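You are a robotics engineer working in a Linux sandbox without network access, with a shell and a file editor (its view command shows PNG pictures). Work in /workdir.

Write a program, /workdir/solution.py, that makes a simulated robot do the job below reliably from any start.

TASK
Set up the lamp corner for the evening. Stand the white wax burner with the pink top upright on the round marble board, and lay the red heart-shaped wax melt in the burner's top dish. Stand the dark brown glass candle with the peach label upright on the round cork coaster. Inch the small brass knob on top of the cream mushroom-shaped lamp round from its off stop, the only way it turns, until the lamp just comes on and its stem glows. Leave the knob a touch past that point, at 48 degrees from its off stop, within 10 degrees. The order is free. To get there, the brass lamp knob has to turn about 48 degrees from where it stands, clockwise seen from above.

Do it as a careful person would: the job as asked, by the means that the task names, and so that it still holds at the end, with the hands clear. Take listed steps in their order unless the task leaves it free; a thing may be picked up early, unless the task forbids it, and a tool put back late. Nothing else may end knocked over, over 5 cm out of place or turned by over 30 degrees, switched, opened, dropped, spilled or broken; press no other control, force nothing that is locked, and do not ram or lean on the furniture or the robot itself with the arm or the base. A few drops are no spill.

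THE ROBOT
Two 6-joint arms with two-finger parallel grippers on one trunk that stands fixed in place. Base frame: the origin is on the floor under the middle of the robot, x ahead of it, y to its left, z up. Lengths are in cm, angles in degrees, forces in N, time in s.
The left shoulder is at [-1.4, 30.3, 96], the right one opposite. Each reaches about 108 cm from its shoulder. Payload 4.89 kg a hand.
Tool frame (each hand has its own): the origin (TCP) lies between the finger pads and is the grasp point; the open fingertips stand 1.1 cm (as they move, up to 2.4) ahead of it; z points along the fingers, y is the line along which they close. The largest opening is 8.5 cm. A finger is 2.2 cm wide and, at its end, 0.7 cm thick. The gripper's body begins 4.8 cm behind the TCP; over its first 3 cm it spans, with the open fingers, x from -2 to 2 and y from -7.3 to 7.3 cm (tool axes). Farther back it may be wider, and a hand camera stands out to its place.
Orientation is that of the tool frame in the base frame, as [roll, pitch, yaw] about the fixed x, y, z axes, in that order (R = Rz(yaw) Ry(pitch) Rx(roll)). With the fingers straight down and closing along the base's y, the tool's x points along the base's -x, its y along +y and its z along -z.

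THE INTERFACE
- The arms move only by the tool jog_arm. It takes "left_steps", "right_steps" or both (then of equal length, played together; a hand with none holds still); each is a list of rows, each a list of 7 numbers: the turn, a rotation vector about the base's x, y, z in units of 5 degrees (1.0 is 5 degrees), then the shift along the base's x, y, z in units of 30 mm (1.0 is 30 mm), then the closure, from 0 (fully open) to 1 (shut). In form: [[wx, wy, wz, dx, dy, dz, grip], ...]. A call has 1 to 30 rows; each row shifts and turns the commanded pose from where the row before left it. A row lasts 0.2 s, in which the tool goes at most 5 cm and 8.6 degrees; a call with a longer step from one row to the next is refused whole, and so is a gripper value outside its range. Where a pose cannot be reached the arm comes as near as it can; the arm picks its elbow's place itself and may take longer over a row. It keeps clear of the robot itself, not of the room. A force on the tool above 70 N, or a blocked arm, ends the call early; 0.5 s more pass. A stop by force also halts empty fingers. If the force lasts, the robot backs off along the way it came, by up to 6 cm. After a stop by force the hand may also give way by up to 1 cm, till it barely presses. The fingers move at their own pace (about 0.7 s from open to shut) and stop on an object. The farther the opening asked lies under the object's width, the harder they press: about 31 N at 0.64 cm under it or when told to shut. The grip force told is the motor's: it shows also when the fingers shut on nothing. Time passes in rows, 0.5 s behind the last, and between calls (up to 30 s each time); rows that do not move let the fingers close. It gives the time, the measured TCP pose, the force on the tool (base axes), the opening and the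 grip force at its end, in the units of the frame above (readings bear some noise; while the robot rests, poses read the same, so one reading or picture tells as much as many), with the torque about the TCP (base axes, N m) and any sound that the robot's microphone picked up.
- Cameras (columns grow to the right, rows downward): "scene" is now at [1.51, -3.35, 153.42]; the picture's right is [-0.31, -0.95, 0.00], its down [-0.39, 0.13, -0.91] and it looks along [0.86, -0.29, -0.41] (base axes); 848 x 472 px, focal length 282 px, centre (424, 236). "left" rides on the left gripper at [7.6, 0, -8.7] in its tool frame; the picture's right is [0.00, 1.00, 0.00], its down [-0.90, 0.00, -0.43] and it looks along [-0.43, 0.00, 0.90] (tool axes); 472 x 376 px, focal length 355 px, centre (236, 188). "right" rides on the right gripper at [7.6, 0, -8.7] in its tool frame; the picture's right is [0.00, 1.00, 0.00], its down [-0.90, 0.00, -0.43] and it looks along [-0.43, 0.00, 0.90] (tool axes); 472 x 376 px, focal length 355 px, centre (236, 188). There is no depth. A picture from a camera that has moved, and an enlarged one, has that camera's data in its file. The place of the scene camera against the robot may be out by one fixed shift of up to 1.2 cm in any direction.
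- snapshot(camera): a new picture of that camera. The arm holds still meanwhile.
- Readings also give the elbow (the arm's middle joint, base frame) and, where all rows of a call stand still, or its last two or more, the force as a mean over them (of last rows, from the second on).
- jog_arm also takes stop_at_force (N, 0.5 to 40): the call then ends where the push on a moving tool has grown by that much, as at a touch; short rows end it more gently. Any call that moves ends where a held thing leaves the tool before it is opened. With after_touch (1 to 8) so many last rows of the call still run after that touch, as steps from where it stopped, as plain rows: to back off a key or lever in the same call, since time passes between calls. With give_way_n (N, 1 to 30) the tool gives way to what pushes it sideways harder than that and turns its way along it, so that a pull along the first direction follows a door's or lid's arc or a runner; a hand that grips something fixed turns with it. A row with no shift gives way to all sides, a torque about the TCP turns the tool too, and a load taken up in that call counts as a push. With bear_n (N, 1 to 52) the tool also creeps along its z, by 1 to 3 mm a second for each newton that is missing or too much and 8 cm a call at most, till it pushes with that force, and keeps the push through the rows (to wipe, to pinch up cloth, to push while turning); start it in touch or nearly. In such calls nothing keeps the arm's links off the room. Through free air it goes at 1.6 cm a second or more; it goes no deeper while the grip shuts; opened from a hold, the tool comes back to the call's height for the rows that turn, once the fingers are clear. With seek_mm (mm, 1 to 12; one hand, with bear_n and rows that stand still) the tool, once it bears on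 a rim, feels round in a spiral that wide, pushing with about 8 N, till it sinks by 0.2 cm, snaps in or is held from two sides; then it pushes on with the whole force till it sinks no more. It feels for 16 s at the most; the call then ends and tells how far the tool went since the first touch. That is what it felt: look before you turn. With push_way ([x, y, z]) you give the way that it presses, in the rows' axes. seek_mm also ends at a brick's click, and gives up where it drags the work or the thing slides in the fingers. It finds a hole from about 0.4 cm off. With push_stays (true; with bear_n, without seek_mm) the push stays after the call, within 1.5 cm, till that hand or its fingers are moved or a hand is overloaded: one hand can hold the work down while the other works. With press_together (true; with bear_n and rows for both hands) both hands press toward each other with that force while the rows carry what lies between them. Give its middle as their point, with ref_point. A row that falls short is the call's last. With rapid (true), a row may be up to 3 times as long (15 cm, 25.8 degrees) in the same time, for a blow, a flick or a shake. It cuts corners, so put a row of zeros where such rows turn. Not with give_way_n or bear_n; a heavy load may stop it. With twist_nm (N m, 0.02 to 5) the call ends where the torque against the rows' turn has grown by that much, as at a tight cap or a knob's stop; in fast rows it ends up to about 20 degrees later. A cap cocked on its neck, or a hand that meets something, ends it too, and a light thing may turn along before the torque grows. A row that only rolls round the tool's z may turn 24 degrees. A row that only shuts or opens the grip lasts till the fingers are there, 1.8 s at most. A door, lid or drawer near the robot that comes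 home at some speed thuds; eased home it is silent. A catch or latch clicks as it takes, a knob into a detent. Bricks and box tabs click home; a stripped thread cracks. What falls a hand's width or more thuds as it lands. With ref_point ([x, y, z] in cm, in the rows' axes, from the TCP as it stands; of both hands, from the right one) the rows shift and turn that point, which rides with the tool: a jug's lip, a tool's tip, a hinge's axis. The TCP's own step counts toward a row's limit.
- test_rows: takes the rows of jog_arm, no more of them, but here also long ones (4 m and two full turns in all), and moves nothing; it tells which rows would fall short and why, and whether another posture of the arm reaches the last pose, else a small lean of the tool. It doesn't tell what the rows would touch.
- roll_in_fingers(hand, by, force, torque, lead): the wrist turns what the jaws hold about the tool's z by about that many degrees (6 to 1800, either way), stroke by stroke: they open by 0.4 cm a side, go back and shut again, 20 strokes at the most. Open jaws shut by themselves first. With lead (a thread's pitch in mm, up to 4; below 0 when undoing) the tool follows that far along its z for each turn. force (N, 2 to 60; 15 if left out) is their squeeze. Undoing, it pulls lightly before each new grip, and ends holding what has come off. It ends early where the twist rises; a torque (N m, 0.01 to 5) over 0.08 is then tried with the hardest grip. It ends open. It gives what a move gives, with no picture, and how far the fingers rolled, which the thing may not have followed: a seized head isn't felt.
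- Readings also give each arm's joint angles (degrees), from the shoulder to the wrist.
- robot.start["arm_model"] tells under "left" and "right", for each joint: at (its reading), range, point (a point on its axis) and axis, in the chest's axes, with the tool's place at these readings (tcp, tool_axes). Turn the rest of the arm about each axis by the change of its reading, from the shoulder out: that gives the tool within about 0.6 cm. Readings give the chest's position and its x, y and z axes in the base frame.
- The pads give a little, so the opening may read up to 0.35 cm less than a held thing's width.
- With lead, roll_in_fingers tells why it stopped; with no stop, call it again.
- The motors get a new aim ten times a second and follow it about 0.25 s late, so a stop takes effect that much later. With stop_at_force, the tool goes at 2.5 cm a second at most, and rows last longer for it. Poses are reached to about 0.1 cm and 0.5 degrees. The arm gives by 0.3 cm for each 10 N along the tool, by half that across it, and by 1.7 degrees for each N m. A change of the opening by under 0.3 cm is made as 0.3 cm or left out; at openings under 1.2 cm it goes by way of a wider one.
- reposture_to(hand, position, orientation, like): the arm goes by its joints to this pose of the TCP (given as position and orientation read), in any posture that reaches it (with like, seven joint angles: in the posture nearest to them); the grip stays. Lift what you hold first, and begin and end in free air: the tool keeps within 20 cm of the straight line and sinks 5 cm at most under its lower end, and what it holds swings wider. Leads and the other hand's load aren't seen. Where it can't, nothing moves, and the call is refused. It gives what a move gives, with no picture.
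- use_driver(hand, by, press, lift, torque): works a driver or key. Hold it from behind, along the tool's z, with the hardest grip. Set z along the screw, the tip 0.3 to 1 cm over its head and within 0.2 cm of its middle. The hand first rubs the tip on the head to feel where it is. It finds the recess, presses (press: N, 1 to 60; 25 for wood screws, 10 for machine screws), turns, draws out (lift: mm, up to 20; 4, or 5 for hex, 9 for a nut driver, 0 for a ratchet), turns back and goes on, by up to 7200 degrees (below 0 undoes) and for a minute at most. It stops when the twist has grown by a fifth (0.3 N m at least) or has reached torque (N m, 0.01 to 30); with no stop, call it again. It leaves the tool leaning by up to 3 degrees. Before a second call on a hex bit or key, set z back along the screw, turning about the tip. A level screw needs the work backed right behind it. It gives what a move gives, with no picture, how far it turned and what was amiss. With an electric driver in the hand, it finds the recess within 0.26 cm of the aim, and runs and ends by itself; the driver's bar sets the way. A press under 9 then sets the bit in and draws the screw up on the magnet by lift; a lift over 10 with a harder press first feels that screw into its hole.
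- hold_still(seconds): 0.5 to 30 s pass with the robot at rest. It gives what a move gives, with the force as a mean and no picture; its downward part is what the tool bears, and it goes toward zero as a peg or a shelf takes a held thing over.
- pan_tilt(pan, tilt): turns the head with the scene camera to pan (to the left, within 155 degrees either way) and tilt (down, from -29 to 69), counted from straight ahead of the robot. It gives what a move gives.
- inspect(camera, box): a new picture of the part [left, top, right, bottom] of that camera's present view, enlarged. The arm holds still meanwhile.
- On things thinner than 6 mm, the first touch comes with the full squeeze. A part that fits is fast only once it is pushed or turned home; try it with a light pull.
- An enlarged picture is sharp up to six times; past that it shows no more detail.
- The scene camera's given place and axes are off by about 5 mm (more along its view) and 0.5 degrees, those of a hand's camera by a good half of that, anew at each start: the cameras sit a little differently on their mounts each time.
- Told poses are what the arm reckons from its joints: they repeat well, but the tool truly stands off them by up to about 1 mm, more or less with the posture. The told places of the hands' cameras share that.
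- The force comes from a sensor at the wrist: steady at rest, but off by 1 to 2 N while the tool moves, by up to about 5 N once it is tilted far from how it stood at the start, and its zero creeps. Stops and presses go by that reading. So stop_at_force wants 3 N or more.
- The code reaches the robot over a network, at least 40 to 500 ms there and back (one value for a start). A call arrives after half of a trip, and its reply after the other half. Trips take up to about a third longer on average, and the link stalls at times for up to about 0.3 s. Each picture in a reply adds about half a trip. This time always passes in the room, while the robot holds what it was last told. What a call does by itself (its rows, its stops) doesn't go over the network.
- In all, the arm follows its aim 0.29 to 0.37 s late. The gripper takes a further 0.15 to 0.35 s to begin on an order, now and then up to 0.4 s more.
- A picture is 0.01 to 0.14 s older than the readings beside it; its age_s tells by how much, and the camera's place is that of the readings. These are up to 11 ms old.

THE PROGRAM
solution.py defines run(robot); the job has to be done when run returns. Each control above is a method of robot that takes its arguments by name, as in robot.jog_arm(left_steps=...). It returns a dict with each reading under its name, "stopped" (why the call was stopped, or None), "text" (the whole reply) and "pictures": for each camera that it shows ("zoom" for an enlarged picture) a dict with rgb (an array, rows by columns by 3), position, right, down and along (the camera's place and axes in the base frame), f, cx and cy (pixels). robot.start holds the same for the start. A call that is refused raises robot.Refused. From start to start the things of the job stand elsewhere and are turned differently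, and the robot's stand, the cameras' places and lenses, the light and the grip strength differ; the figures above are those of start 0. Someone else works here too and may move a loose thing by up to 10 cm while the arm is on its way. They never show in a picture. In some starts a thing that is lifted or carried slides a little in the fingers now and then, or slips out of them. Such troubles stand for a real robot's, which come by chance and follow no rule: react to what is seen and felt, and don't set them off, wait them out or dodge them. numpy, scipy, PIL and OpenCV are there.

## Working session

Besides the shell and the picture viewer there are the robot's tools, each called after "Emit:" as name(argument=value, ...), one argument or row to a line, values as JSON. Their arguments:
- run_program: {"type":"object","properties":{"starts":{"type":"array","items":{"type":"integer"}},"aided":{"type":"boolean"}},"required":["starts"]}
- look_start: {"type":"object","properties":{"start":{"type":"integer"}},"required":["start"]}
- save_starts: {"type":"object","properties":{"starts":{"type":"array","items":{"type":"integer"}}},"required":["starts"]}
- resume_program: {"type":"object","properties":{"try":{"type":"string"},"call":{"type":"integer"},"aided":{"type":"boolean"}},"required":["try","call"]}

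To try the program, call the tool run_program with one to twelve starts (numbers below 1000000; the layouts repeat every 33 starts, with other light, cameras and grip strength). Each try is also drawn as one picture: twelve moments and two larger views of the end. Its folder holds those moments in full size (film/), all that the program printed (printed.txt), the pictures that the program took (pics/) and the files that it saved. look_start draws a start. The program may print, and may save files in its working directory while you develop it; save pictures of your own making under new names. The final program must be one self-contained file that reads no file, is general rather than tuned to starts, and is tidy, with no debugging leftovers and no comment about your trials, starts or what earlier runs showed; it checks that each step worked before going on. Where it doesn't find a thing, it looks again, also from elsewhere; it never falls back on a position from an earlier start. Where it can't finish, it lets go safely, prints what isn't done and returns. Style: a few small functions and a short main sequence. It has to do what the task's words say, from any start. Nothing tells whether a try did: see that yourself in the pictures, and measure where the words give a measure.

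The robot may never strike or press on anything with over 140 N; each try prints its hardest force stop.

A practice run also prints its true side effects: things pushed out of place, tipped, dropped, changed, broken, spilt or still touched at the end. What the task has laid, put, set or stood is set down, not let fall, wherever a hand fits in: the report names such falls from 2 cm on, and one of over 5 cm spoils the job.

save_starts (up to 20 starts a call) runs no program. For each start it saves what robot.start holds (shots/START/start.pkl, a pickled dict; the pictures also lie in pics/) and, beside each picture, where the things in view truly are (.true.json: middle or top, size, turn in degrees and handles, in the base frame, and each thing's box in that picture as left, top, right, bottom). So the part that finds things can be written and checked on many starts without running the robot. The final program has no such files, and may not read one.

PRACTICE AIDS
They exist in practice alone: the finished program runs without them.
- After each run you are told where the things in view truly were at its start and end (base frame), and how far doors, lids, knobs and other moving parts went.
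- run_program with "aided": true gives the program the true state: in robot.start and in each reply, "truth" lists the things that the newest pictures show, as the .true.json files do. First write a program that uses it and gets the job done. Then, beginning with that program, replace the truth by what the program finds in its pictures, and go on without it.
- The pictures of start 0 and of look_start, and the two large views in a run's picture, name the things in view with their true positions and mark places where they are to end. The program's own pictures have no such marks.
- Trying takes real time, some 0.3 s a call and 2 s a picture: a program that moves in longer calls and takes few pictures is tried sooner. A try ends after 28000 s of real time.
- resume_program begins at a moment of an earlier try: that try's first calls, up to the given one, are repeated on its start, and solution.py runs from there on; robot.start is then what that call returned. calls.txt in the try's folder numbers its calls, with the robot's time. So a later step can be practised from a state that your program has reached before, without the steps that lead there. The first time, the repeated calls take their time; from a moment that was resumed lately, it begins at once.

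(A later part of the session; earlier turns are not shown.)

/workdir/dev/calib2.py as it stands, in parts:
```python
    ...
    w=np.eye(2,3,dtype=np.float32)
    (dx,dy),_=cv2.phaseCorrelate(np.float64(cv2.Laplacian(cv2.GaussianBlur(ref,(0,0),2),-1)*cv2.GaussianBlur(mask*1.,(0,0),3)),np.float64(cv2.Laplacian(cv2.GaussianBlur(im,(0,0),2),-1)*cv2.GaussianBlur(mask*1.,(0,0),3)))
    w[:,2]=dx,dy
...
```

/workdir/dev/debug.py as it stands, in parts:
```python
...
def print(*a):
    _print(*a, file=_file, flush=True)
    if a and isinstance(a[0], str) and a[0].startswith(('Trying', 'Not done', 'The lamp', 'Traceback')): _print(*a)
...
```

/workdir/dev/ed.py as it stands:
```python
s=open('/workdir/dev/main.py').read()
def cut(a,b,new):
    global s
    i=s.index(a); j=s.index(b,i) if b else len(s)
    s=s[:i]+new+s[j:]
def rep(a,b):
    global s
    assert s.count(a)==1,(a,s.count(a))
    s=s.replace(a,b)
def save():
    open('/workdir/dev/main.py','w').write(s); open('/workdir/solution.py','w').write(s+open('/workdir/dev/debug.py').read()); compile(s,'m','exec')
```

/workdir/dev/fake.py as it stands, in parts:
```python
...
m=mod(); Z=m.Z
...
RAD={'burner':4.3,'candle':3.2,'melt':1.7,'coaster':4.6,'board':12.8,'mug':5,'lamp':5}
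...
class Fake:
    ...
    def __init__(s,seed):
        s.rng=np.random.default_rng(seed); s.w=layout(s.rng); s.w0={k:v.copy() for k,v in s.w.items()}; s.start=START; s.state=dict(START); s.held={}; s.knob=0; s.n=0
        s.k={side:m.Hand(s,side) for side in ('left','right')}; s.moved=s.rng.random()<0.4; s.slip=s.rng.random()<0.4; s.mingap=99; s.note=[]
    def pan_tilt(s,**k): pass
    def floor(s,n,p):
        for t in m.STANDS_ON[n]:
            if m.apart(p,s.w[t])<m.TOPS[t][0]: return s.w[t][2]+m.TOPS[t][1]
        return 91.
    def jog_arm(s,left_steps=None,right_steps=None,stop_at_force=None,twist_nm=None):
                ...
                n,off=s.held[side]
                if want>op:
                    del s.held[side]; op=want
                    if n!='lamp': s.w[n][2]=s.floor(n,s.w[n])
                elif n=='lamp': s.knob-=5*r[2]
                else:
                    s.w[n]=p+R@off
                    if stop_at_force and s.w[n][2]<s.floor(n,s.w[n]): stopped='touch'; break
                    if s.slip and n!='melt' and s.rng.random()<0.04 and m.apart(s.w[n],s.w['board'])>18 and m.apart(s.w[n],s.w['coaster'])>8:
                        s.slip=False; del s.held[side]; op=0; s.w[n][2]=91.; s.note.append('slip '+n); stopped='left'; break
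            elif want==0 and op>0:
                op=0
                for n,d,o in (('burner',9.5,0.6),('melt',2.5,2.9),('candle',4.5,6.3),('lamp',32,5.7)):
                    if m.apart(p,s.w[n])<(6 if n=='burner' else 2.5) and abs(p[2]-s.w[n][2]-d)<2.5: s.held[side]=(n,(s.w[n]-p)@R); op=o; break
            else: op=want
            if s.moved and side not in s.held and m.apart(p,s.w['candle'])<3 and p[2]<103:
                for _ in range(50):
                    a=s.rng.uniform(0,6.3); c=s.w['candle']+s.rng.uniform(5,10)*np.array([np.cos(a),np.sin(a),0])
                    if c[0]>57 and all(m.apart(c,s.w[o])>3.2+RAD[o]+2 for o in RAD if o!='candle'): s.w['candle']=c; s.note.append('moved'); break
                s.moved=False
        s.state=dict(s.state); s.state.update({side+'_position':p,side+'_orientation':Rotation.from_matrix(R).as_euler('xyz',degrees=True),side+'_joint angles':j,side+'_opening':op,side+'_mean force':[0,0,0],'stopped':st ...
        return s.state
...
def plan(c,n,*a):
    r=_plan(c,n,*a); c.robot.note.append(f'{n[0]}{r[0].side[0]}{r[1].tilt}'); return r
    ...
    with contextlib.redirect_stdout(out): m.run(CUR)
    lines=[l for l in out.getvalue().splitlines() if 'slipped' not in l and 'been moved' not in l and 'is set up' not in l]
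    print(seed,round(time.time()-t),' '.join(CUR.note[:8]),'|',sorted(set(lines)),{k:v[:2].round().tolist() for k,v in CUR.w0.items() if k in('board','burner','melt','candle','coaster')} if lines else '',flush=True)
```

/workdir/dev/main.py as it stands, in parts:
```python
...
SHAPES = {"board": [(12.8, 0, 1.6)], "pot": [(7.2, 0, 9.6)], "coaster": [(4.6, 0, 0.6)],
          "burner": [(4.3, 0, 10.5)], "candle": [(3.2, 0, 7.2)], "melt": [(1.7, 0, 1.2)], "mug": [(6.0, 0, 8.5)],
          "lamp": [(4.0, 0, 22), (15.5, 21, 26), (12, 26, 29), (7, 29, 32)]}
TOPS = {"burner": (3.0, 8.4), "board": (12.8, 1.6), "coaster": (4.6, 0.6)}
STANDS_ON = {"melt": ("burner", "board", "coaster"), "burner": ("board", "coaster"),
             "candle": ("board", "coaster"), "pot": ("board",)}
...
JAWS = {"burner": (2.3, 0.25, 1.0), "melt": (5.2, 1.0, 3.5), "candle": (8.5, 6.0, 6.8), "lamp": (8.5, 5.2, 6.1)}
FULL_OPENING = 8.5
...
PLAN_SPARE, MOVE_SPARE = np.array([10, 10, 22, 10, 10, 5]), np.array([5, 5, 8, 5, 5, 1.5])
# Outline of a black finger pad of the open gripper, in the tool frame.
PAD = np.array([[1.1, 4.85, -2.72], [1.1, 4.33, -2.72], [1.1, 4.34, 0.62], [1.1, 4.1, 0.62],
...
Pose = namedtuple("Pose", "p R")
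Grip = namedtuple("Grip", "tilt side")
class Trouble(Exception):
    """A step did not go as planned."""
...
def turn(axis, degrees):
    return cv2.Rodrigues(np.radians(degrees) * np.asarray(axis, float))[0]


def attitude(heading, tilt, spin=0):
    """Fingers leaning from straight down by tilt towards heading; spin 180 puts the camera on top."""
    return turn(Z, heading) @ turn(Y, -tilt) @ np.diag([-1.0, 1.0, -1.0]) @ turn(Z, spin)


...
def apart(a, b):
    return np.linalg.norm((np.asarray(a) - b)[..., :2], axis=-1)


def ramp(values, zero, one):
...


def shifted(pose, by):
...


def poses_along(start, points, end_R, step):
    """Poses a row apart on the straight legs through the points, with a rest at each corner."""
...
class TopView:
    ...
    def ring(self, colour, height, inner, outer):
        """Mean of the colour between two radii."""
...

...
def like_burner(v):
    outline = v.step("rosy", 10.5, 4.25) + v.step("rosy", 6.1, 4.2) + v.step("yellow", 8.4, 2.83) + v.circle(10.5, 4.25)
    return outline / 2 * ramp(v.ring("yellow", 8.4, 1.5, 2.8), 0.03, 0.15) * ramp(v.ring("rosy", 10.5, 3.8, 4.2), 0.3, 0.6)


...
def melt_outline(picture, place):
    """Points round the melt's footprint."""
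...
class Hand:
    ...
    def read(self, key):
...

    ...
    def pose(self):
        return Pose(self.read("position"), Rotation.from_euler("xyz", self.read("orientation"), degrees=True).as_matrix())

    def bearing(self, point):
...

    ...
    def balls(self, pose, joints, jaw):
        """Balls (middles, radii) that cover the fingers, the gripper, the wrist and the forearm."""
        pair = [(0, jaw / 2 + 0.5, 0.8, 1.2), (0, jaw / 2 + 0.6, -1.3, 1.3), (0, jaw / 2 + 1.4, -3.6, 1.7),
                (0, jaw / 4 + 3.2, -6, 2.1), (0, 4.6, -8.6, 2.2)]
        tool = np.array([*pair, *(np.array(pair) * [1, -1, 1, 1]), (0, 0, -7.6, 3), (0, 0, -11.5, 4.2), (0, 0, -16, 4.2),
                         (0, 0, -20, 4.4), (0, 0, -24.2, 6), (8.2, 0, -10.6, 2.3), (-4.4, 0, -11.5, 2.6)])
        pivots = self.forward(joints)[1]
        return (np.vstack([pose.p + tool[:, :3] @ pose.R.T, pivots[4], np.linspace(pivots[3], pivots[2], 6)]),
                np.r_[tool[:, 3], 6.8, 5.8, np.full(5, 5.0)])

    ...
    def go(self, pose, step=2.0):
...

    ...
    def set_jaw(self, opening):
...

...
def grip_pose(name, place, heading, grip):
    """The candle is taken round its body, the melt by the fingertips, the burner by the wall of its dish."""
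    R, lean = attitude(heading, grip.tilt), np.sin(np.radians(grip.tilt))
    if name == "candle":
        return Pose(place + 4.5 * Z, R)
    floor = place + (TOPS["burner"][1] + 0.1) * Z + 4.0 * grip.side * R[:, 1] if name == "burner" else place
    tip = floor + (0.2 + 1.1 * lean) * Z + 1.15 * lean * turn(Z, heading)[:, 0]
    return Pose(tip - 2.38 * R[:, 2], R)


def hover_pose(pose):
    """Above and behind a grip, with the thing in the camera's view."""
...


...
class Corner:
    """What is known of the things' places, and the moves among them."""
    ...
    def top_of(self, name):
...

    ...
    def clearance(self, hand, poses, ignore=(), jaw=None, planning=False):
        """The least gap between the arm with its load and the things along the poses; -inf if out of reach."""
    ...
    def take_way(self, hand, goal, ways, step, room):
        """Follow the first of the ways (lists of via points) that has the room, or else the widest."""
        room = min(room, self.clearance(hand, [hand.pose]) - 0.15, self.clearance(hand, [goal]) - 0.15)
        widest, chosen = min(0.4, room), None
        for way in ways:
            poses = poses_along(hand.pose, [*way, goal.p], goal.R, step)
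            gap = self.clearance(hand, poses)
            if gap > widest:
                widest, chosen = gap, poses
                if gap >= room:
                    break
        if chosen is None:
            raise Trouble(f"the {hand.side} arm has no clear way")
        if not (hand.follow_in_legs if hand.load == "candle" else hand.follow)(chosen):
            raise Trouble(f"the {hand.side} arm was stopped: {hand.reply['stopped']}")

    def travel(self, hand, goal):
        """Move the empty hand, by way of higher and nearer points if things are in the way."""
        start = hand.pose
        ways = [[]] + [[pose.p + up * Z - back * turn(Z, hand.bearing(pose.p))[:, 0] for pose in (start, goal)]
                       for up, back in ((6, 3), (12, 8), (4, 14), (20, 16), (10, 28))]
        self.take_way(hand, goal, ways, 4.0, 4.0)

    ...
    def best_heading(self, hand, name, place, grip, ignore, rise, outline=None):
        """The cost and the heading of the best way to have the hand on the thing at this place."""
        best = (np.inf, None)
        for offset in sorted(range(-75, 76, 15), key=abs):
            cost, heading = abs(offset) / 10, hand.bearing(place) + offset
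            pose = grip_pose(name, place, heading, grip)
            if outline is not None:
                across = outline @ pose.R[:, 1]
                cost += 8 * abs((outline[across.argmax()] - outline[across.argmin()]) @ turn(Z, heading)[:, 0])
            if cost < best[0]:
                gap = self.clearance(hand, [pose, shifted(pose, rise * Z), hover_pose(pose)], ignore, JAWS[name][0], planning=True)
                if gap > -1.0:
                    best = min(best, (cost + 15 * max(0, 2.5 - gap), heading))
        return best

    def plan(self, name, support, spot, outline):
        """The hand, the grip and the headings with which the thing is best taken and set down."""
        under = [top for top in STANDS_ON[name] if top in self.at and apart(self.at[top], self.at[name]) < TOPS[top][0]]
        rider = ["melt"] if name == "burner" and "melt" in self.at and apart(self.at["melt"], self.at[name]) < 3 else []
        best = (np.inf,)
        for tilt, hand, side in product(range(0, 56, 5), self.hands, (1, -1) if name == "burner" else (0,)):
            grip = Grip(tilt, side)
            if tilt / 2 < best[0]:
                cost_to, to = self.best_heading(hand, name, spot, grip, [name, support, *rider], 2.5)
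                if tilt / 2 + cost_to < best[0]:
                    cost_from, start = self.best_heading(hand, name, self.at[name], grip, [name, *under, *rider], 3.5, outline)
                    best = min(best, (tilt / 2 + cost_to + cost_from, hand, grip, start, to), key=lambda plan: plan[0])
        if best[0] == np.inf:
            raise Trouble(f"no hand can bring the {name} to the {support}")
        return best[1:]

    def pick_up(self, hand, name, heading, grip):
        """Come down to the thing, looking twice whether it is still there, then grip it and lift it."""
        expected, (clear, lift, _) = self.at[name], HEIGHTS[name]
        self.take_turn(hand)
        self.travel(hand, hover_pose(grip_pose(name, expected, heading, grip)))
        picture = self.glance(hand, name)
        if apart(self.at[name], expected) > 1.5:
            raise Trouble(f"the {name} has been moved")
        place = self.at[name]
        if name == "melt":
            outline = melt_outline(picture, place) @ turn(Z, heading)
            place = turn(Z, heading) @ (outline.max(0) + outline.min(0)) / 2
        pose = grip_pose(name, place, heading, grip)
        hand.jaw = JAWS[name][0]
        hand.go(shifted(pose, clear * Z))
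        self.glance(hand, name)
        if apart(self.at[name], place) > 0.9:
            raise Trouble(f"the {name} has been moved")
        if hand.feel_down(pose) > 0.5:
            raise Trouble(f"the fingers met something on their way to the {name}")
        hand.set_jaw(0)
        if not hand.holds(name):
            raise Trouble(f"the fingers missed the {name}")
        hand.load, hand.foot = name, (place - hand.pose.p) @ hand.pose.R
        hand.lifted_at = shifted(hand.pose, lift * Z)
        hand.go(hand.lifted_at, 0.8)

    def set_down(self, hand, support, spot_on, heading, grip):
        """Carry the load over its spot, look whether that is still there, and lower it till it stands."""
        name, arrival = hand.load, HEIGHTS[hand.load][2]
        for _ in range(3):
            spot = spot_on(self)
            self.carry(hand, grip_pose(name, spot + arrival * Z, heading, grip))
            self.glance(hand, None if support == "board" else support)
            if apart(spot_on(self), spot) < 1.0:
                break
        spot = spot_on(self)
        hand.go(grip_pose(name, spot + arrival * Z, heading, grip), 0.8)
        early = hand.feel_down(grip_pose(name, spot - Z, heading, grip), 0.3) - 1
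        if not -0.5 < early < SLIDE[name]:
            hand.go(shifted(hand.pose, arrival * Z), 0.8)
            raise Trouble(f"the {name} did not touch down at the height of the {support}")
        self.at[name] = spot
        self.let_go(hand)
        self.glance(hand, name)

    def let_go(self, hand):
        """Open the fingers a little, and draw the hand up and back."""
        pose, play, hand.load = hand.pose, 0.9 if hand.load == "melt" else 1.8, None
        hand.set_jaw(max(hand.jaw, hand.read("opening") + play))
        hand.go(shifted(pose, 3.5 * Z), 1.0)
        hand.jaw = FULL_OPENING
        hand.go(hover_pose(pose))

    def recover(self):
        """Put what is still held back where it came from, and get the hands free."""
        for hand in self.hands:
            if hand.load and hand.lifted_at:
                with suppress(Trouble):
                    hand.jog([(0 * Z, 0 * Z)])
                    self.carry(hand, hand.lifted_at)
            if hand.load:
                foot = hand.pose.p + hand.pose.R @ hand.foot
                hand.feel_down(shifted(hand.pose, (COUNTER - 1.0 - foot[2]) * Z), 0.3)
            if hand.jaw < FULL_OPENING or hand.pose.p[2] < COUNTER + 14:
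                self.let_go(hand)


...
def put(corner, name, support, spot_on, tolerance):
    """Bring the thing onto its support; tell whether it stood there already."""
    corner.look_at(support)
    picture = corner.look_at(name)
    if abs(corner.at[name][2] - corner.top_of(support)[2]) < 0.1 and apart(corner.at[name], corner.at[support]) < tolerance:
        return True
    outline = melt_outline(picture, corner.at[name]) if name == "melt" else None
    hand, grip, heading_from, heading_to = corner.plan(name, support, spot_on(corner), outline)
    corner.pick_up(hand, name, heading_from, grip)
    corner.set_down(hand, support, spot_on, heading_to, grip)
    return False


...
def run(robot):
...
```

```bash
cd /workdir/dev && python3 - <<'E'
from ed import *
rep('''        room = min(room, self.clearance(hand, [hand.pose]) - 0.15, self.clearance(hand, [goal]) - 0.15)
''','''        at_ends = [self.clearance(hand, [pose]) for pose in (hand.pose, goal)]
        room = min([room] + [gap - 0.15 for gap in at_ends if gap > -np.inf])
''')
cut('''    def let_go(self, hand):''','''    def recover(self):''','''    def rise(self, hand, goal, step):
        """Go up to the goal, or as little short of it, towards the shoulder, as the arm's reach demands."""
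        for back in (0, 1, 2, 4, 6, 9, 12):
            pose = shifted(goal, -back * level(hand.bearing(goal.p)))
            if self.clearance(hand, [pose]) > -np.inf:
                return hand.go(pose, step)

    def let_go(self, hand):
        """Open the fingers a little, and draw the hand up and back."""
        pose, play, hand.load = hand.pose, 0.9 if hand.load == "melt" else 1.8, None
        hand.set_jaw(max(hand.jaw, hand.read("opening") + play))
        self.rise(hand, shifted(pose, 3.5 * Z), 1.0)
        hand.jaw = FULL_OPENING
        self.rise(hand, hover_pose(pose), 2.0)

''')
rep('''def attitude(heading''','''def level(heading):
    return turn(Z, heading)[:, 0]


def attitude(heading''')
rep('1.15 * lean * turn(Z, heading)[:, 0]','1.15 * lean * level(heading)')
rep('back * turn(Z, hand.bearing(pose.p))[:, 0]','back * level(hand.bearing(pose.p))')
rep('@ turn(Z, heading)[:, 0])','@ level(heading))')
rep('''    return outline / 2 * ramp(v.ring("yellow", 8.4, 1.5, 2.8), 0.03, 0.15) * ramp(v.ring("rosy", 10.5, 3.8, 4.2), 0.3, 0.6)
''','''    dish, rim = v.ring("yellow", 8.4, 1.5, 2.8), v.ring("rosy", 10.5, 3.8, 4.2)
    return outline / 2 * ramp(dish, 0.03, 0.15) * ramp(rim, 0.3, 0.6)
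''')
rep('''        return Pose(self.read("position"), Rotation.from_euler("xyz", self.read("orientation"), degrees=True).as_matrix())
''','''        rotation = Rotation.from_euler("xyz", self.read("orientation"), degrees=True)
        return Pose(self.read("position"), rotation.as_matrix())
''')
rep('''        tool = np.array([*pair, *(np.array(pair) * [1, -1, 1, 1]), (0, 0, -7.6, 3), (0, 0, -11.5, 4.2), (0, 0, -16, 4.2),
                         (0, 0, -20, 4.4), (0, 0, -24.2, 6), (8.2, 0, -10.6, 2.3), (-4.4, 0, -11.5, 2.6)])
''','''        body = [(0, 0, -7.6, 3), (0, 0, -11.5, 4.2), (0, 0, -16, 4.2), (0, 0, -20, 4.4), (0, 0, -24.2, 6),
                (8.2, 0, -10.6, 2.3), (-4.4, 0, -11.5, 2.6)]
        tool = np.array([*pair, *(np.array(pair) * [1, -1, 1, 1]), *body])
''')
rep('''                gap = self.clearance(hand, [pose, shifted(pose, rise * Z), hover_pose(pose)], ignore, JAWS[name][0], planning=True)
''','''                poses = [pose, shifted(pose, rise * Z), hover_pose(pose)]
                gap = self.clearance(hand, poses, ignore, JAWS[name][0], planning=True)
''')
cut('''        under = [top for top in STANDS_ON''','''        if best[0] == np.inf:''','''        place = self.at[name]
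        under = [top for top in STANDS_ON[name] if top in self.at and apart(self.at[top], place) < TOPS[top][0]]
        own = [name, "melt"] if "melt" in self.at and apart(self.at["melt"], place) < 3 else [name]
        best = (np.inf,)
        for tilt, hand, side in product(range(0, 56, 5), self.hands, (1, -1) if name == "burner" else (0,)):
            grip = Grip(tilt, side)
            if tilt / 2 < best[0]:
                cost_to, to = self.best_heading(hand, name, spot, grip, [*own, support], 2.5)
                if tilt / 2 + cost_to < best[0]:
                    cost_from, start = self.best_heading(hand, name, place, grip, own + under, 3.5, outline)
                    best = min(best, (tilt / 2 + cost_to + cost_from, hand, grip, start, to), key=lambda plan: plan[0])
''')
rep('''    if abs(corner.at[name][2] - corner.top_of(support)[2]) < 0.1 and apart(corner.at[name], corner.at[support]) < tolerance:
        return True
    outline = melt_outline(picture, corner.at[name]) if name == "melt" else None
''','''    place, top = corner.at[name], corner.top_of(support)
    if abs(place[2] - top[2]) < 0.1 and apart(place, top) < tolerance:
        return True
    outline = melt_outline(picture, place) if name == "melt" else None
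''')
save()
E
cd .. && sed -i "s/'been moved' not in l and/'been moved' not in l and not ('moved' in CUR.note and 'candle is not where' in l) and/" dev/fake.py
(OMP_NUM_THREADS=1 timeout 560 python3 dev/fake.py "range(0,400,2)" > my/f0.txt 2>&1 &) ; OMP_NUM_THREADS=1 timeout 560 python3 dev/fake.py "range(1,400,2)" > my/f1.txt 2>&1; sleep 5; wc -l my/f?.txt;  grep -h -E "UNREACH|\['|\[\"" my/f0.txt my/f1.txt | cut -c1-420 | head -40
```

```text
  194 my/f0.txt
  200 my/f1.txt
  394 total
```

```bash
cd /workdir && python3 - <<'E'
s=open('dev/fake.py').read()
s=s.replace("s.mingap=99;","s.mingap=99; s.victim=s.rng.choice(['candle','candle','burner','melt','coaster']); s.slipper=s.rng.choice(['candle','burner','melt']); s.hit=set();")
s=s.replace("if s.slip and n!='melt' and s.rng.random()<0.04 and m.apart(s.w[n],s.w['board'])>18 and m.apart(s.w[n],s.w['coaster'])>8:",
 "if s.slip and n==s.slipper and s.rng.random()<0.06 and m.apart(s.w[n],s.w['pot'])>7.2+RAD[n] and (n=='burner' or not 2.5<m.apart(s.w[n],s.w['burner'])<4.3+RAD[n]):")
s=s.replace("op=0; s.w[n][2]=91.;","op=0; s.w[n][2]=s.floor(n,s.w[n]);")
a=s.index("            if s.moved and side"); b=s.index("        s.state=dict(s.state)")
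s=s[:a]+'''            v=s.victim
            if s.moved and s.held.get(side,[0])[0]!=v and m.apart(p,s.w[v])<(5 if v=='burner' else 3) and p[2]<{'candle':103,'burner':106,'melt':99,'coaster':99}[v] and s.w[v][2]==91:
                for _ in range(50):
                    a=s.rng.uniform(0,6.3); c=s.w[v]+s.rng.uniform(5,10)*np.array([np.cos(a),np.sin(a),0])
                    if 57<c[0]<100 and all(m.apart(c,s.w[o])>RAD[v]+RAD[o]+1 for o in RAD if o!=v) and m.apart(c,s.w['lamp'])>19: s.w[v]=c; s.note.append('moved '+v); s.grace=s.n+4; break
                s.moved=False
            mid,rad=h.balls(m.Pose(p,R),j[h.moving],op)
            for o in s.w:
                if s.held.get(side,[0])[0]==o or s.n<getattr(s,'grace',0): continue
                for r_,lo,hi in m.SHAPES[o]:
                    g=np.hypot(np.maximum(m.apart(mid,s.w[o])-r_,0),np.maximum(np.maximum(mid[:,2]-s.w[o][2]-hi,s.w[o][2]+lo-mid[:,2]),0))-rad
                    if g.min()<-0.5 and m.apart(p,s.w[o])>{'burner':5.5,'board':12}.get(o,3): s.hit.add(o+str(int(g.argmin())))
'''+s[b:]
s=s.replace("not ('moved' in CUR.note and 'candle is not where' in l)","not ('moved '+CUR.victim in CUR.note and CUR.victim+' is not where' in l)")
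s=s.replace("    print(seed,","    if CUR.hit: lines.append('HIT '+' '.join(CUR.hit))\n    print(seed,")
open('dev/fake.py','w').write(s)
E
(OMP_NUM_THREADS=1 timeout 560 python3 dev/fake.py "range(1000,1400,2)" > my/f0.txt 2>&1 &) ; OMP_NUM_THREADS=1 timeout 560 python3 dev/fake.py "range(1001,1400,2)" > my/f1.txt 2>&1; sleep 5; wc -l my/f?.txt;  grep -h -E "UNREACH|\['|\[\"|Error" my/f0.txt my/f1.txt | cut -c1-330 | head -40
```

```text
  194 my/f0.txt
  200 my/f1.txt
  394 total
1252 2 br0 mr0 cr25 moved coaster cl20 | ['Trying again: the right arm has no clear way'] {'board': [78.0, -38.0], 'burner': [72.0, -16.0], 'melt': [65.0, 2.0], 'candle': [84.0, -11.0], 'coaster': [95.0, -3.0]}
1294 3 br5 slip burner br5 mr0 cl30 moved coaster cr35 | ['Trying again: the left arm has no clear way'] {'board': [73.0, -38.0], 'burner': [82.0, -10.0], 'melt': [63.0, 9.0], 'candle': [81.0, 4.0], 'coaster': [97.0, 2.0]}
1340 3 br15 mr0 cr20 moved coaster slip candle cr35 | ['Trying again: the right arm has no clear way'] {'board': [73.0, -42.0], 'burner': [92.0, -16.0], 'melt': [62.0, -22.0], 'candle': [77.0, -3.0], 'coaster': [89.0, -0.0]}
1348 3 br10 mr0 cr25 moved coaster cr50 | ['Trying again: the right arm has no clear way'] {'board': [78.0, -48.0], 'burner': [73.0, 10.0], 'melt': [72.0, -4.0], 'candle': [89.0, -14.0], 'coaster': [94.0, -3.0]}
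1350 3 br0 mr0 cr35 moved coaster cl35 | ['Trying again: the right arm has no clear way'] {'board': [73.0, -42.0], 'burner': [60.0, -26.0], 'melt': [84.0, -14.0], 'candle': [77.0, 1.0], 'coaster': [98.0, 1.0]}
1123 1 br0 mr0 cr20 moved coaster | ['HIT lamp8 lamp7 lamp9 lamp18'] {'board': [73.0, -42.0], 'burner': [70.0, -21.0], 'melt': [61.0, -11.0], 'candle': [81.0, 11.0], 'coaster': [94.0, -16.0]}
1219 2 br0 slip burner br0 mr0 cr10 moved coaster cr20 | ['Trying again: the right arm has no clear way'] {'board': [78.0, -42.0], 'burner': [76.0, -5.0], 'melt': [68.0, -12.0], 'candle': [59.0, -9.0], 'coaster': [87.0, -9.0]}
1253 4 br25 slip burner br25 mr0 cr10 moved coaster cr35 | ['Trying again: the right arm has no clear way'] {'board': [73.0, -48.0], 'burner': [93.0, -3.0], 'melt': [67.0, 10.0], 'candle': [61.0, -13.0], 'coaster': [91.0, -21.0]}
1295 2 br0 mr0 cl10 moved coaster cl20 | ['Trying again: the left arm has no clear way'] {'board': [73.0, -38.0], 'burner': [77.0, -17.0], 'melt': [66.0, 6.0], 'candle': [73.0, -5.0], 'coaster': [86.0, 9.0]}
1361 3 br5 mr0 cr20 slip candle cr20 moved coaster cr25 | ['Trying again: the right arm has no clear way'] {'board': [78.0, -42.0], 'burner': [77.0, -2.0], 'melt': [66.0, -10.0], 'candle': [84.0, -18.0], 'coaster': [86.0, 6.0]}
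```

```bash
cd /workdir/dev && python3 - <<'E'
from ed import *
rep('''        at_ends = [self.clearance(hand, [pose]) for pose in (hand.pose, goal)]
        room = min([room] + [gap - 0.15 for gap in at_ends if gap > -np.inf])
''','''        at_ends = self.clearance(hand, [hand.pose]), max(self.clearance(hand, [goal]), LEAST_GAP)
        room = min([room] + [gap - 0.15 for gap in at_ends if gap > -np.inf])
''')
rep('if gap > -1.0:','if gap > LEAST_GAP:')
rep('''# Outline of a black''','''# The balls that stand for the arm are generous, so a grip in a tight place may overlap a neighbour by this much.
LEAST_GAP = -1.0
# Outline of a black''')
rep('''                break
        spot = spot_on(self)
''','''                break
        else:
            raise Trouble(f"the {support} does not stay in its place")
        spot = spot_on(self)
''')
save()
E
cd .. ; (OMP_NUM_THREADS=1 timeout 560 python3 dev/fake.py "[1123]+list(range(2000,2400,2))" > my/f0.txt 2>&1 &) ; OMP_NUM_THREADS=1 timeout 560 python3 dev/fake.py "range(2001,2400,2)" > my/f1.txt 2>&1; sleep 5; wc -l my/f?.txt;  grep -h -E "UNREACH|\['|\[\"|Error" my/f0.txt my/f1.txt | cut -c1-330 | grep -v -E "moved coaster[^|]*\| \['Trying again: the (left|right) arm has no clear way'\]" | head -40
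```

```text
  201 my/f0.txt
  200 my/f1.txt
  401 total
2222 3 br15 mr0 slip melt mr5 cr20 | ['HIT board5 burner9 burner8'] {'board': [78.0, -38.0], 'burner': [76.0, 14.0], 'melt': [77.0, -14.0], 'candle': [79.0, 2.0], 'coaster': [91.0, -4.0]}
2215 14 br15 mr0 slip melt mr10 mr10 mr10 mr10 mr10 | ["Not done: the melt in the burner's dish", 'Trying again: the right arm has no clear way'] {'board': [73.0, -48.0], 'burner': [93.0, -23.0], 'melt': [75.0, -12.0], 'candle': [77.0, 13.0], 'coaster': [91.0, -9.0]}
```

```bash
cd /workdir && cat > my/t.py <<'E'
import sys,traceback; sys.path.insert(0,'dev')
import fake; from fake import *
np.set_printoptions(precision=1,suppress=True)
_t=m.Corner.take_way
def tw(c,h,goal,ways,step,room):
    try: _t(c,h,goal,ways,step,room)
    except m.Trouble as e:
        print(e,[f.name for f in traceback.extract_stack()][3:-1],h.pose.p,goal.p,round(c.clearance(h,[h.pose]),2),round(c.clearance(h,[goal]),2),[round(c.clearance(h,m.poses_along(h.pose,[*w,goal.p],goal.R,step)),1) for w in ways][-5:],{k:c.at[k] for k in ('melt','burner','pot')},file=sys.stderr); raise
m.Corner.take_way=tw
for seed in (2215,2222):
    fake.CUR=Fake(seed); print(seed,file=sys.stderr)
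    with contextlib.redirect_stdout(io.StringIO()): m.run(fake.CUR)
E
python3 my/t.py 2>&1 | sed 's/np.float64//g' | cut -c1-400 | head -5
```

```text
2215
the melt slipped out of the fingers ['lay_melt', 'put', 'set_down', 'carry'] [ 70.3 -37.3 107.4] [ 69.2 -43.5 107.4] 2.59 2.28 [-inf, -inf, (2.3), (2.3), (2.3)] {'melt': array([ 74.7, -12.4,  91. ]), 'burner': array([ 69.2, -43.5,  92.6]), 'pot': array([ 76.9, -54.8,  92.6])}
the right arm has no clear way ['lay_melt', 'put', 'set_down', 'carry'] [ 70.2 -37.4  98.1] [ 69.  -43.5 107.5] -0.14 1.7 [(-3.0), (-2.8), (-0.7), (-0.5), (-0.4)] {'melt': array([ 70.4, -37.2,  92.6]), 'burner': array([ 69.2, -43.5,  92.6]), 'pot': array([ 76.9, -54.8,  92.6])}
the right arm has no clear way ['lay_melt', 'put', 'set_down', 'carry'] [ 70.2 -37.4  98.1] [ 69.  -43.5 107.5] -0.14 1.7 [(-3.0), (-2.8), (-0.7), (-0.5), (-0.4)] {'melt': array([ 70.4, -37.2,  92.6]), 'burner': array([ 69.2, -43.5,  92.6]), 'pot': array([ 76.9, -54.8,  92.6])}
the right arm has no clear way ['lay_melt', 'put', 'set_down', 'carry'] [ 70.2 -37.4  98.1] [ 69.  -43.5 107.5] -0.14 1.7 [(-3.0), (-2.8), (-0.7), (-0.5), (-0.4)] {'melt': array([ 70.4, -37.2,  92.6]), 'burner': array([ 69.2, -43.5,  92.6]), 'pot': array([ 76.9, -54.8,  92.6])}
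```

```bash
cd /workdir/dev && python3 - <<'E'
from ed import *
rep('widest, chosen = min(0.4, room), None','widest, chosen = 0.4 if room > 0.4 else min(room, LEAST_GAP), None')
save()
E
cd .. ; OMP_NUM_THREADS=1 python3 dev/fake.py "[2215,2222,1123]" | cut -c1-200; sed -n 400,680p dev/main.py
```

```text
2215 3 br15 mr0 slip melt mr10 cr15 | [] 
2222 3 br15 mr0 slip melt mr5 cr20 | ['HIT board5 burner8 burner9'] {'board': [78.0, -38.0], 'burner': [76.0, 14.0], 'melt': [77.0, -14.0], 'candle': [79.0, 2.0], 'coaster': [91.0, -4.0]}
1123 2 br0 mr0 cr20 moved coaster cr35 | ['Trying again: the right arm has no clear way'] {'board': [73.0, -42.0], 'burner': [70.0, -21.0], 'melt': [61.0, -11.0], 'candle': [81.0, 11.0], 'coaster': [9
            self.jog([(0 * Z, 0 * Z)])

    def holds(self, name):
        return JAWS[name][1] < self.read("opening") < JAWS[name][2]

    def picture(self):
        picture = dict(self.robot.snapshot(camera=self.side)["pictures"][self.side])
        if self.camera_shift is None and self.jaw == FULL_OPENING:
            self.camera_shift = mount_error(picture, self.pose)
        if self.camera_shift is not None:
            picture["position"] = picture["position"] + self.pose.R @ self.camera_shift
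        return picture


def grip_pose(name, place, heading, grip):
    """The candle is taken round its body, the melt by the fingertips, the burner by the wall of its dish."""
    R, lean = attitude(heading, grip.tilt), np.sin(np.radians(grip.tilt))
    if name == "candle":
        return Pose(place + 4.5 * Z, R)
    floor = place + (TOPS["burner"][1] + 0.1) * Z + 4.0 * grip.side * R[:, 1] if name == "burner" else place
    tip = floor + (0.2 + 1.1 * lean) * Z + 1.15 * lean * level(heading)
    return Pose(tip - 2.38 * R[:, 2], R)


def hover_pose(pose):
    """Above and behind a grip, with the thing in the camera's view."""
    return shifted(pose, -8 * pose.R[:, 2] + (3 + 5 * np.hypot(*pose.R[:2, 2])) * Z)


# ---------------------------------------------------------------- the corner

class Corner:
    """What is known of the things' places, and the moves among them."""

    def __init__(self, robot):
        self.robot, self.at = robot, {}
        self.hands = [Hand(robot, "right"), Hand(robot, "left")]
        self.head_shift, self.overview = 0 * Z, None
        self.knob, self.off_bearing = 0.0, None
        robot.pan_tilt(pan=-10, tilt=32)

    def top_of(self, name):
        return self.at[name] + TOPS[name][1] * Z

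    def locate(self, name, pictures, radius=None):
        """Look for the thing on the tops that it may stand on, then on the counter."""
        middle = self.at[name] if radius and name in self.at else WORK_MIDDLE
        radius = radius if radius and name in self.at else 57
        tops = [(self.top_of(top), TOPS[top][0]) for top in STANDS_ON.get(name, ())
                if top in self.at and apart(self.at[top], middle) < radius + TOPS[top][0]]
        taken = [(self.at[other], SHAPES[other][0][0]) for other in ("pot", "mug", "burner")
                 if other in self.at and other not in (name, *STANDS_ON.get(name, ())) and name != "board"]
        return find(name, pictures, tops + [(np.r_[middle[:2], COUNTER], radius)], taken)

    def scene_pictures(self):
        whole = self.robot.snapshot(camera="scene")["pictures"]["scene"]
        corners = [np.clip(project(whole, view), 0, whole["rgb"].shape[1::-1]) for view in SCENE_VIEWS]
        boxes = [[int(v) for v in (*c.min(0), *c.max(0))] for c in corners]
        zooms = [self.robot.inspect(camera="scene", box=box)["pictures"]["zoom"] for box in boxes]
        return [dict(zoom, position=zoom["position"] + self.head_shift) for zoom in zooms]

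    def survey(self):
        """Park the arms and look over the counter from the head; closer sightings stand unless a thing has moved."""
        self.park(self.hands)
        self.overview = self.scene_pictures()
        for name in LIKENESS:
            place, error = self.locate(name, self.overview), SCENE_ERROR * (2 if name == "lamp" else 1)
            if place is not None and (name not in self.at or apart(place, self.at[name]) > error):
                self.at[name] = place

    def glance(self, hand, wanted=None):
        """Update the wanted thing and those near the hand's camera; if the wanted one is not there, it is forgotten."""
        picture = hand.picture()
        for name in LIKENESS:
            near = name not in self.at or apart(self.at[name], hand.pose.p) < 32 and name not in ("board", "lamp")
            if name != hand.load and (name == wanted or near):
                place = self.locate(name, [picture], 13)
                if place is not None:
                    self.at[name] = place
                elif name == wanted:
                    self.at.pop(name, None)
                    raise Trouble(f"the {name} is not where it was seen")
        return picture

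    def look_from_above(self, point, distance, wanted=None):
        """Bring a hand camera over the point."""
        hands = sorted(self.hands, key=lambda hand: apart(hand.pivots[0], point) + 12 * (hand.side == "left"))
        for aside, tilt, hand in product((0, 30, -30), (0, 12, 24, 36, 50), hands):
            R = attitude(hand.bearing(point) + aside, tilt)
            pose = Pose(point - R @ [-3 + tilt / 6, 0, distance], R)
            if self.clearance(hand, [pose], planning=True) > 2:
                self.take_turn(hand)
                self.travel(hand, pose)
                return self.glance(hand, wanted)
        raise Trouble("no hand can be brought over the place to look")

    def look_at(self, name):
        """Measure a thing's place from close by, searching the counter for it if need be."""
        for x, y in product((68, 90), (-12, 10, -34)):
            if name not in self.at:
                self.look_from_above(np.array([x, y, COUNTER]), 32)
        if name not in self.at:
            raise Trouble(f"the {name} is nowhere to be seen")
        distance = {"board": 30, "pot": 30, "burner": 24, "candle": 22}.get(name, 19)
        return self.look_from_above(self.at[name], distance, name)

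    def clearance(self, hand, poses, ignore=(), jaw=None, planning=False):
        """The least gap between the arm with its load and the things along the poses; -inf if out of reach."""
        shapes = np.array([(*self.at[name][:2], radius, self.at[name][2] + bottom, self.at[name][2] + top)
                           for name in self.at if name != hand.load and name not in ignore
                           for radius, bottom, top in SHAPES[name]] or [(0, 0, 0, 0, 0)])
        joints, spare = (hand.zero, PLAN_SPARE) if planning else (hand.read("joint angles")[hand.moving], MOVE_SPARE)
        least = np.inf
        for pose in poses:
            joints = hand.solve(pose, joints, spare)
            if joints is None:
                return -np.inf
            middles, radii = hand.balls(pose, joints, float(hand.read("opening")) if jaw is None else jaw)
            widths = np.zeros_like(radii)
            least = min(least, (middles[10:, 2] - radii[10:] - COUNTER).min())
            if hand.load:
                middles = np.vstack([middles, pose.p + pose.R @ hand.foot])
                radii, widths = np.r_[radii, 0], np.r_[widths, SHAPES[hand.load][0][0]]
            beside = np.linalg.norm(middles[:, None, :2] - shapes[:, :2], axis=-1) - shapes[:, 2] - widths[:, None]
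            over = np.maximum(middles[:, None, 2] - shapes[:, 4], shapes[:, 3] - middles[:, None, 2])
            least = min(least, (np.hypot(np.maximum(beside, 0), np.maximum(over, 0)) - radii[:, None]).min())
        return least

    def take_way(self, hand, goal, ways, step, room):
        """Follow the first of the ways (lists of via points) that has the room, or else the widest."""
        at_ends = self.clearance(hand, [hand.pose]), max(self.clearance(hand, [goal]), LEAST_GAP)
        room = min([room] + [gap - 0.15 for gap in at_ends if gap > -np.inf])
        widest, chosen = 0.4 if room > 0.4 else min(room, LEAST_GAP), None
        for way in ways:
            poses = poses_along(hand.pose, [*way, goal.p], goal.R, step)
            gap = self.clearance(hand, poses)
            if gap > widest:
                widest, chosen = gap, poses
                if gap >= room:
                    break
        if chosen is None:
            raise Trouble(f"the {hand.side} arm has no clear way")
        if not (hand.follow_in_legs if hand.load == "candle" else hand.follow)(chosen):
            raise Trouble(f"the {hand.side} arm was stopped: {hand.reply['stopped']}")

    def travel(self, hand, goal):
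        """Move the empty hand, by way of higher and nearer points if things are in the way."""
        start = hand.pose
        ways = [[]] + [[pose.p + up * Z - back * level(hand.bearing(pose.p)) for pose in (start, goal)]
                       for up, back in ((6, 3), (12, 8), (4, 14), (20, 16), (10, 28))]
        self.take_way(hand, goal, ways, 4.0, 4.0)

    def carry(self, hand, goal):
        """Move the load low over the counter, round things rather than over them, and rise late."""
        a, b = hand.pose.p, goal.p
        across = np.cross(Z, b - a) / max(apart(a, b), 1e-6)
        bends = [a + (b - a) * [share, share, 0] + aside * across
                 for aside in (0, 5, -5, 10, -10, 16, -16) for share in (0.7, 0.5, 0.3, 0.85, 0.15, 0)]
        ways = [[bend, np.r_[bend[:2], b[2]]] for bend in bends if bend[0] > min(a[0], b[0], 68) - 0.1]
        ways += [[np.r_[p[:2], max(a[2], b[2]) + up] for p in (a, b)] for up in (2, 6, 10)]
        self.take_way(hand, goal, ways, 1.7, 2.0)

    def park(self, hands):
        for hand in hands:
            if np.linalg.norm(hand.pose.p - hand.parked.p) > 1:
                if hand.pose.R[2, 0] > 0.3:
                    self.travel(hand, hand.turning)
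                self.travel(hand, hand.parked)

    def take_turn(self, hand):
        self.park([other for other in self.hands if other is not hand])

    def best_heading(self, hand, name, place, grip, ignore, rise, outline=None):
        """The cost and the heading of the best way to have the hand on the thing at this place."""
        best = (np.inf, None)
        for offset in sorted(range(-75, 76, 15), key=abs):
            cost, heading = abs(offset) / 10, hand.bearing(place) + offset
            pose = grip_pose(name, place, heading, grip)
            if outline is not None:
                across = outline @ pose.R[:, 1]
                cost += 8 * abs((outline[across.argmax()] - outline[across.argmin()]) @ level(heading))
            if cost < best[0]:
                poses = [pose, shifted(pose, rise * Z), hover_pose(pose)]
                gap = self.clearance(hand, poses, ignore, JAWS[name][0], planning=True)
                if gap > LEAST_GAP:
                    best = min(best, (cost + 15 * max(0, 2.5 - gap), heading))
        return best

    def plan(self, name, support, spot, outline):
        """The hand, the grip and the headings with which the thing is best taken and set down."""
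        place = self.at[name]
        under = [top for top in STANDS_ON[name] if top in self.at and apart(self.at[top], place) < TOPS[top][0]]
        own = [name, "melt"] if "melt" in self.at and apart(self.at["melt"], place) < 3 else [name]
        best = (np.inf,)
        for tilt, hand, side in product(range(0, 56, 5), self.hands, (1, -1) if name == "burner" else (0,)):
            grip = Grip(tilt, side)
            if tilt / 2 < best[0]:
                cost_to, to = self.best_heading(hand, name, spot, grip, [*own, support], 2.5)
                if tilt / 2 + cost_to < best[0]:
                    cost_from, start = self.best_heading(hand, name, place, grip, own + under, 3.5, outline)
                    best = min(best, (tilt / 2 + cost_to + cost_from, hand, grip, start, to), key=lambda plan: plan[0])
        if best[0] == np.inf:
            raise Trouble(f"no hand can bring the {name} to the {support}")
        return best[1:]

    def pick_up(self, hand, name, heading, grip):
        """Come down to the thing, looking twice whether it is still there, then grip it and lift it."""
        expected, (clear, lift, _) = self.at[name], HEIGHTS[name]
        self.take_turn(hand)
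        self.travel(hand, hover_pose(grip_pose(name, expected, heading, grip)))
        picture = self.glance(hand, name)
        if apart(self.at[name], expected) > 1.5:
            raise Trouble(f"the {name} has been moved")
        place = self.at[name]
        if name == "melt":
            outline = melt_outline(picture, place) @ turn(Z, heading)
            place = turn(Z, heading) @ (outline.max(0) + outline.min(0)) / 2
        pose = grip_pose(name, place, heading, grip)
        hand.jaw = JAWS[name][0]
        hand.go(shifted(pose, clear * Z))
        self.glance(hand, name)
        if apart(self.at[name], place) > 0.9:
            raise Trouble(f"the {name} has been moved")
        if hand.feel_down(pose) > 0.5:
            raise Trouble(f"the fingers met something on their way to the {name}")
        hand.set_jaw(0)
        if not hand.holds(name):
            raise Trouble(f"the fingers missed the {name}")
        hand.load, hand.foot = name, (place - hand.pose.p) @ hand.pose.R
        hand.lifted_at = shifted(hand.pose, lift * Z)
        hand.go(hand.lifted_at, 0.8)

    def set_down(self, hand, support, spot_on, heading, grip):
        """Carry the load over its spot, look whether that is still there, and lower it till it stands."""
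        name, arrival = hand.load, HEIGHTS[hand.load][2]
        for _ in range(3):
            spot = spot_on(self)
            self.carry(hand, grip_pose(name, spot + arrival * Z, heading, grip))
            self.glance(hand, None if support == "board" else support)
            if apart(spot_on(self), spot) < 1.0:
                break
        else:
            raise Trouble(f"the {support} does not stay in its place")
        spot = spot_on(self)
        hand.go(grip_pose(name, spot + arrival * Z, heading, grip), 0.8)
        early = hand.feel_down(grip_pose(name, spot - Z, heading, grip), 0.3) - 1
        if not -0.5 < early < SLIDE[name]:
            hand.go(shifted(hand.pose, arrival * Z), 0.8)
            raise Trouble(f"the {name} did not touch down at the height of the {support}")
        self.at[name] = spot
        self.let_go(hand)
        self.glance(hand, name)

    def rise(self, hand, goal, step):
        """Go up to the goal, or as little short of it, towards the shoulder, as the arm's reach demands."""
        for back in (0, 1, 2, 4, 6, 9, 12):
            pose = shifted(goal, -back * level(hand.bearing(goal.p)))
            if self.clearance(hand, [pose]) > -np.inf:
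                return hand.go(pose, step)

    def let_go(self, hand):
        """Open the fingers a little, and draw the hand up and back."""
        pose, play, hand.load = hand.pose, 0.9 if hand.load == "melt" else 1.8, None
        hand.set_jaw(max(hand.jaw, hand.read("opening") + play))
        self.rise(hand, shifted(pose, 3.5 * Z), 1.0)
        hand.jaw = FULL_OPENING
        self.rise(hand, hover_pose(pose), 2.0)

    def recover(self):
        """Put what is still held back where it came from, and get the hands free."""
        for hand in self.hands:
            if hand.load and hand.lifted_at:
                with suppress(Trouble):
                    hand.jog([(0 * Z, 0 * Z)])
                    self.carry(hand, hand.lifted_at)
            if hand.load:
                foot = hand.pose.p + hand.pose.R @ hand.foot
                hand.feel_down(shifted(hand.pose, (COUNTER - 1.0 - foot[2]) * Z), 0.3)
            if hand.jaw < FULL_OPENING or hand.pose.p[2] < COUNTER + 14:
                self.let_go(hand)
```

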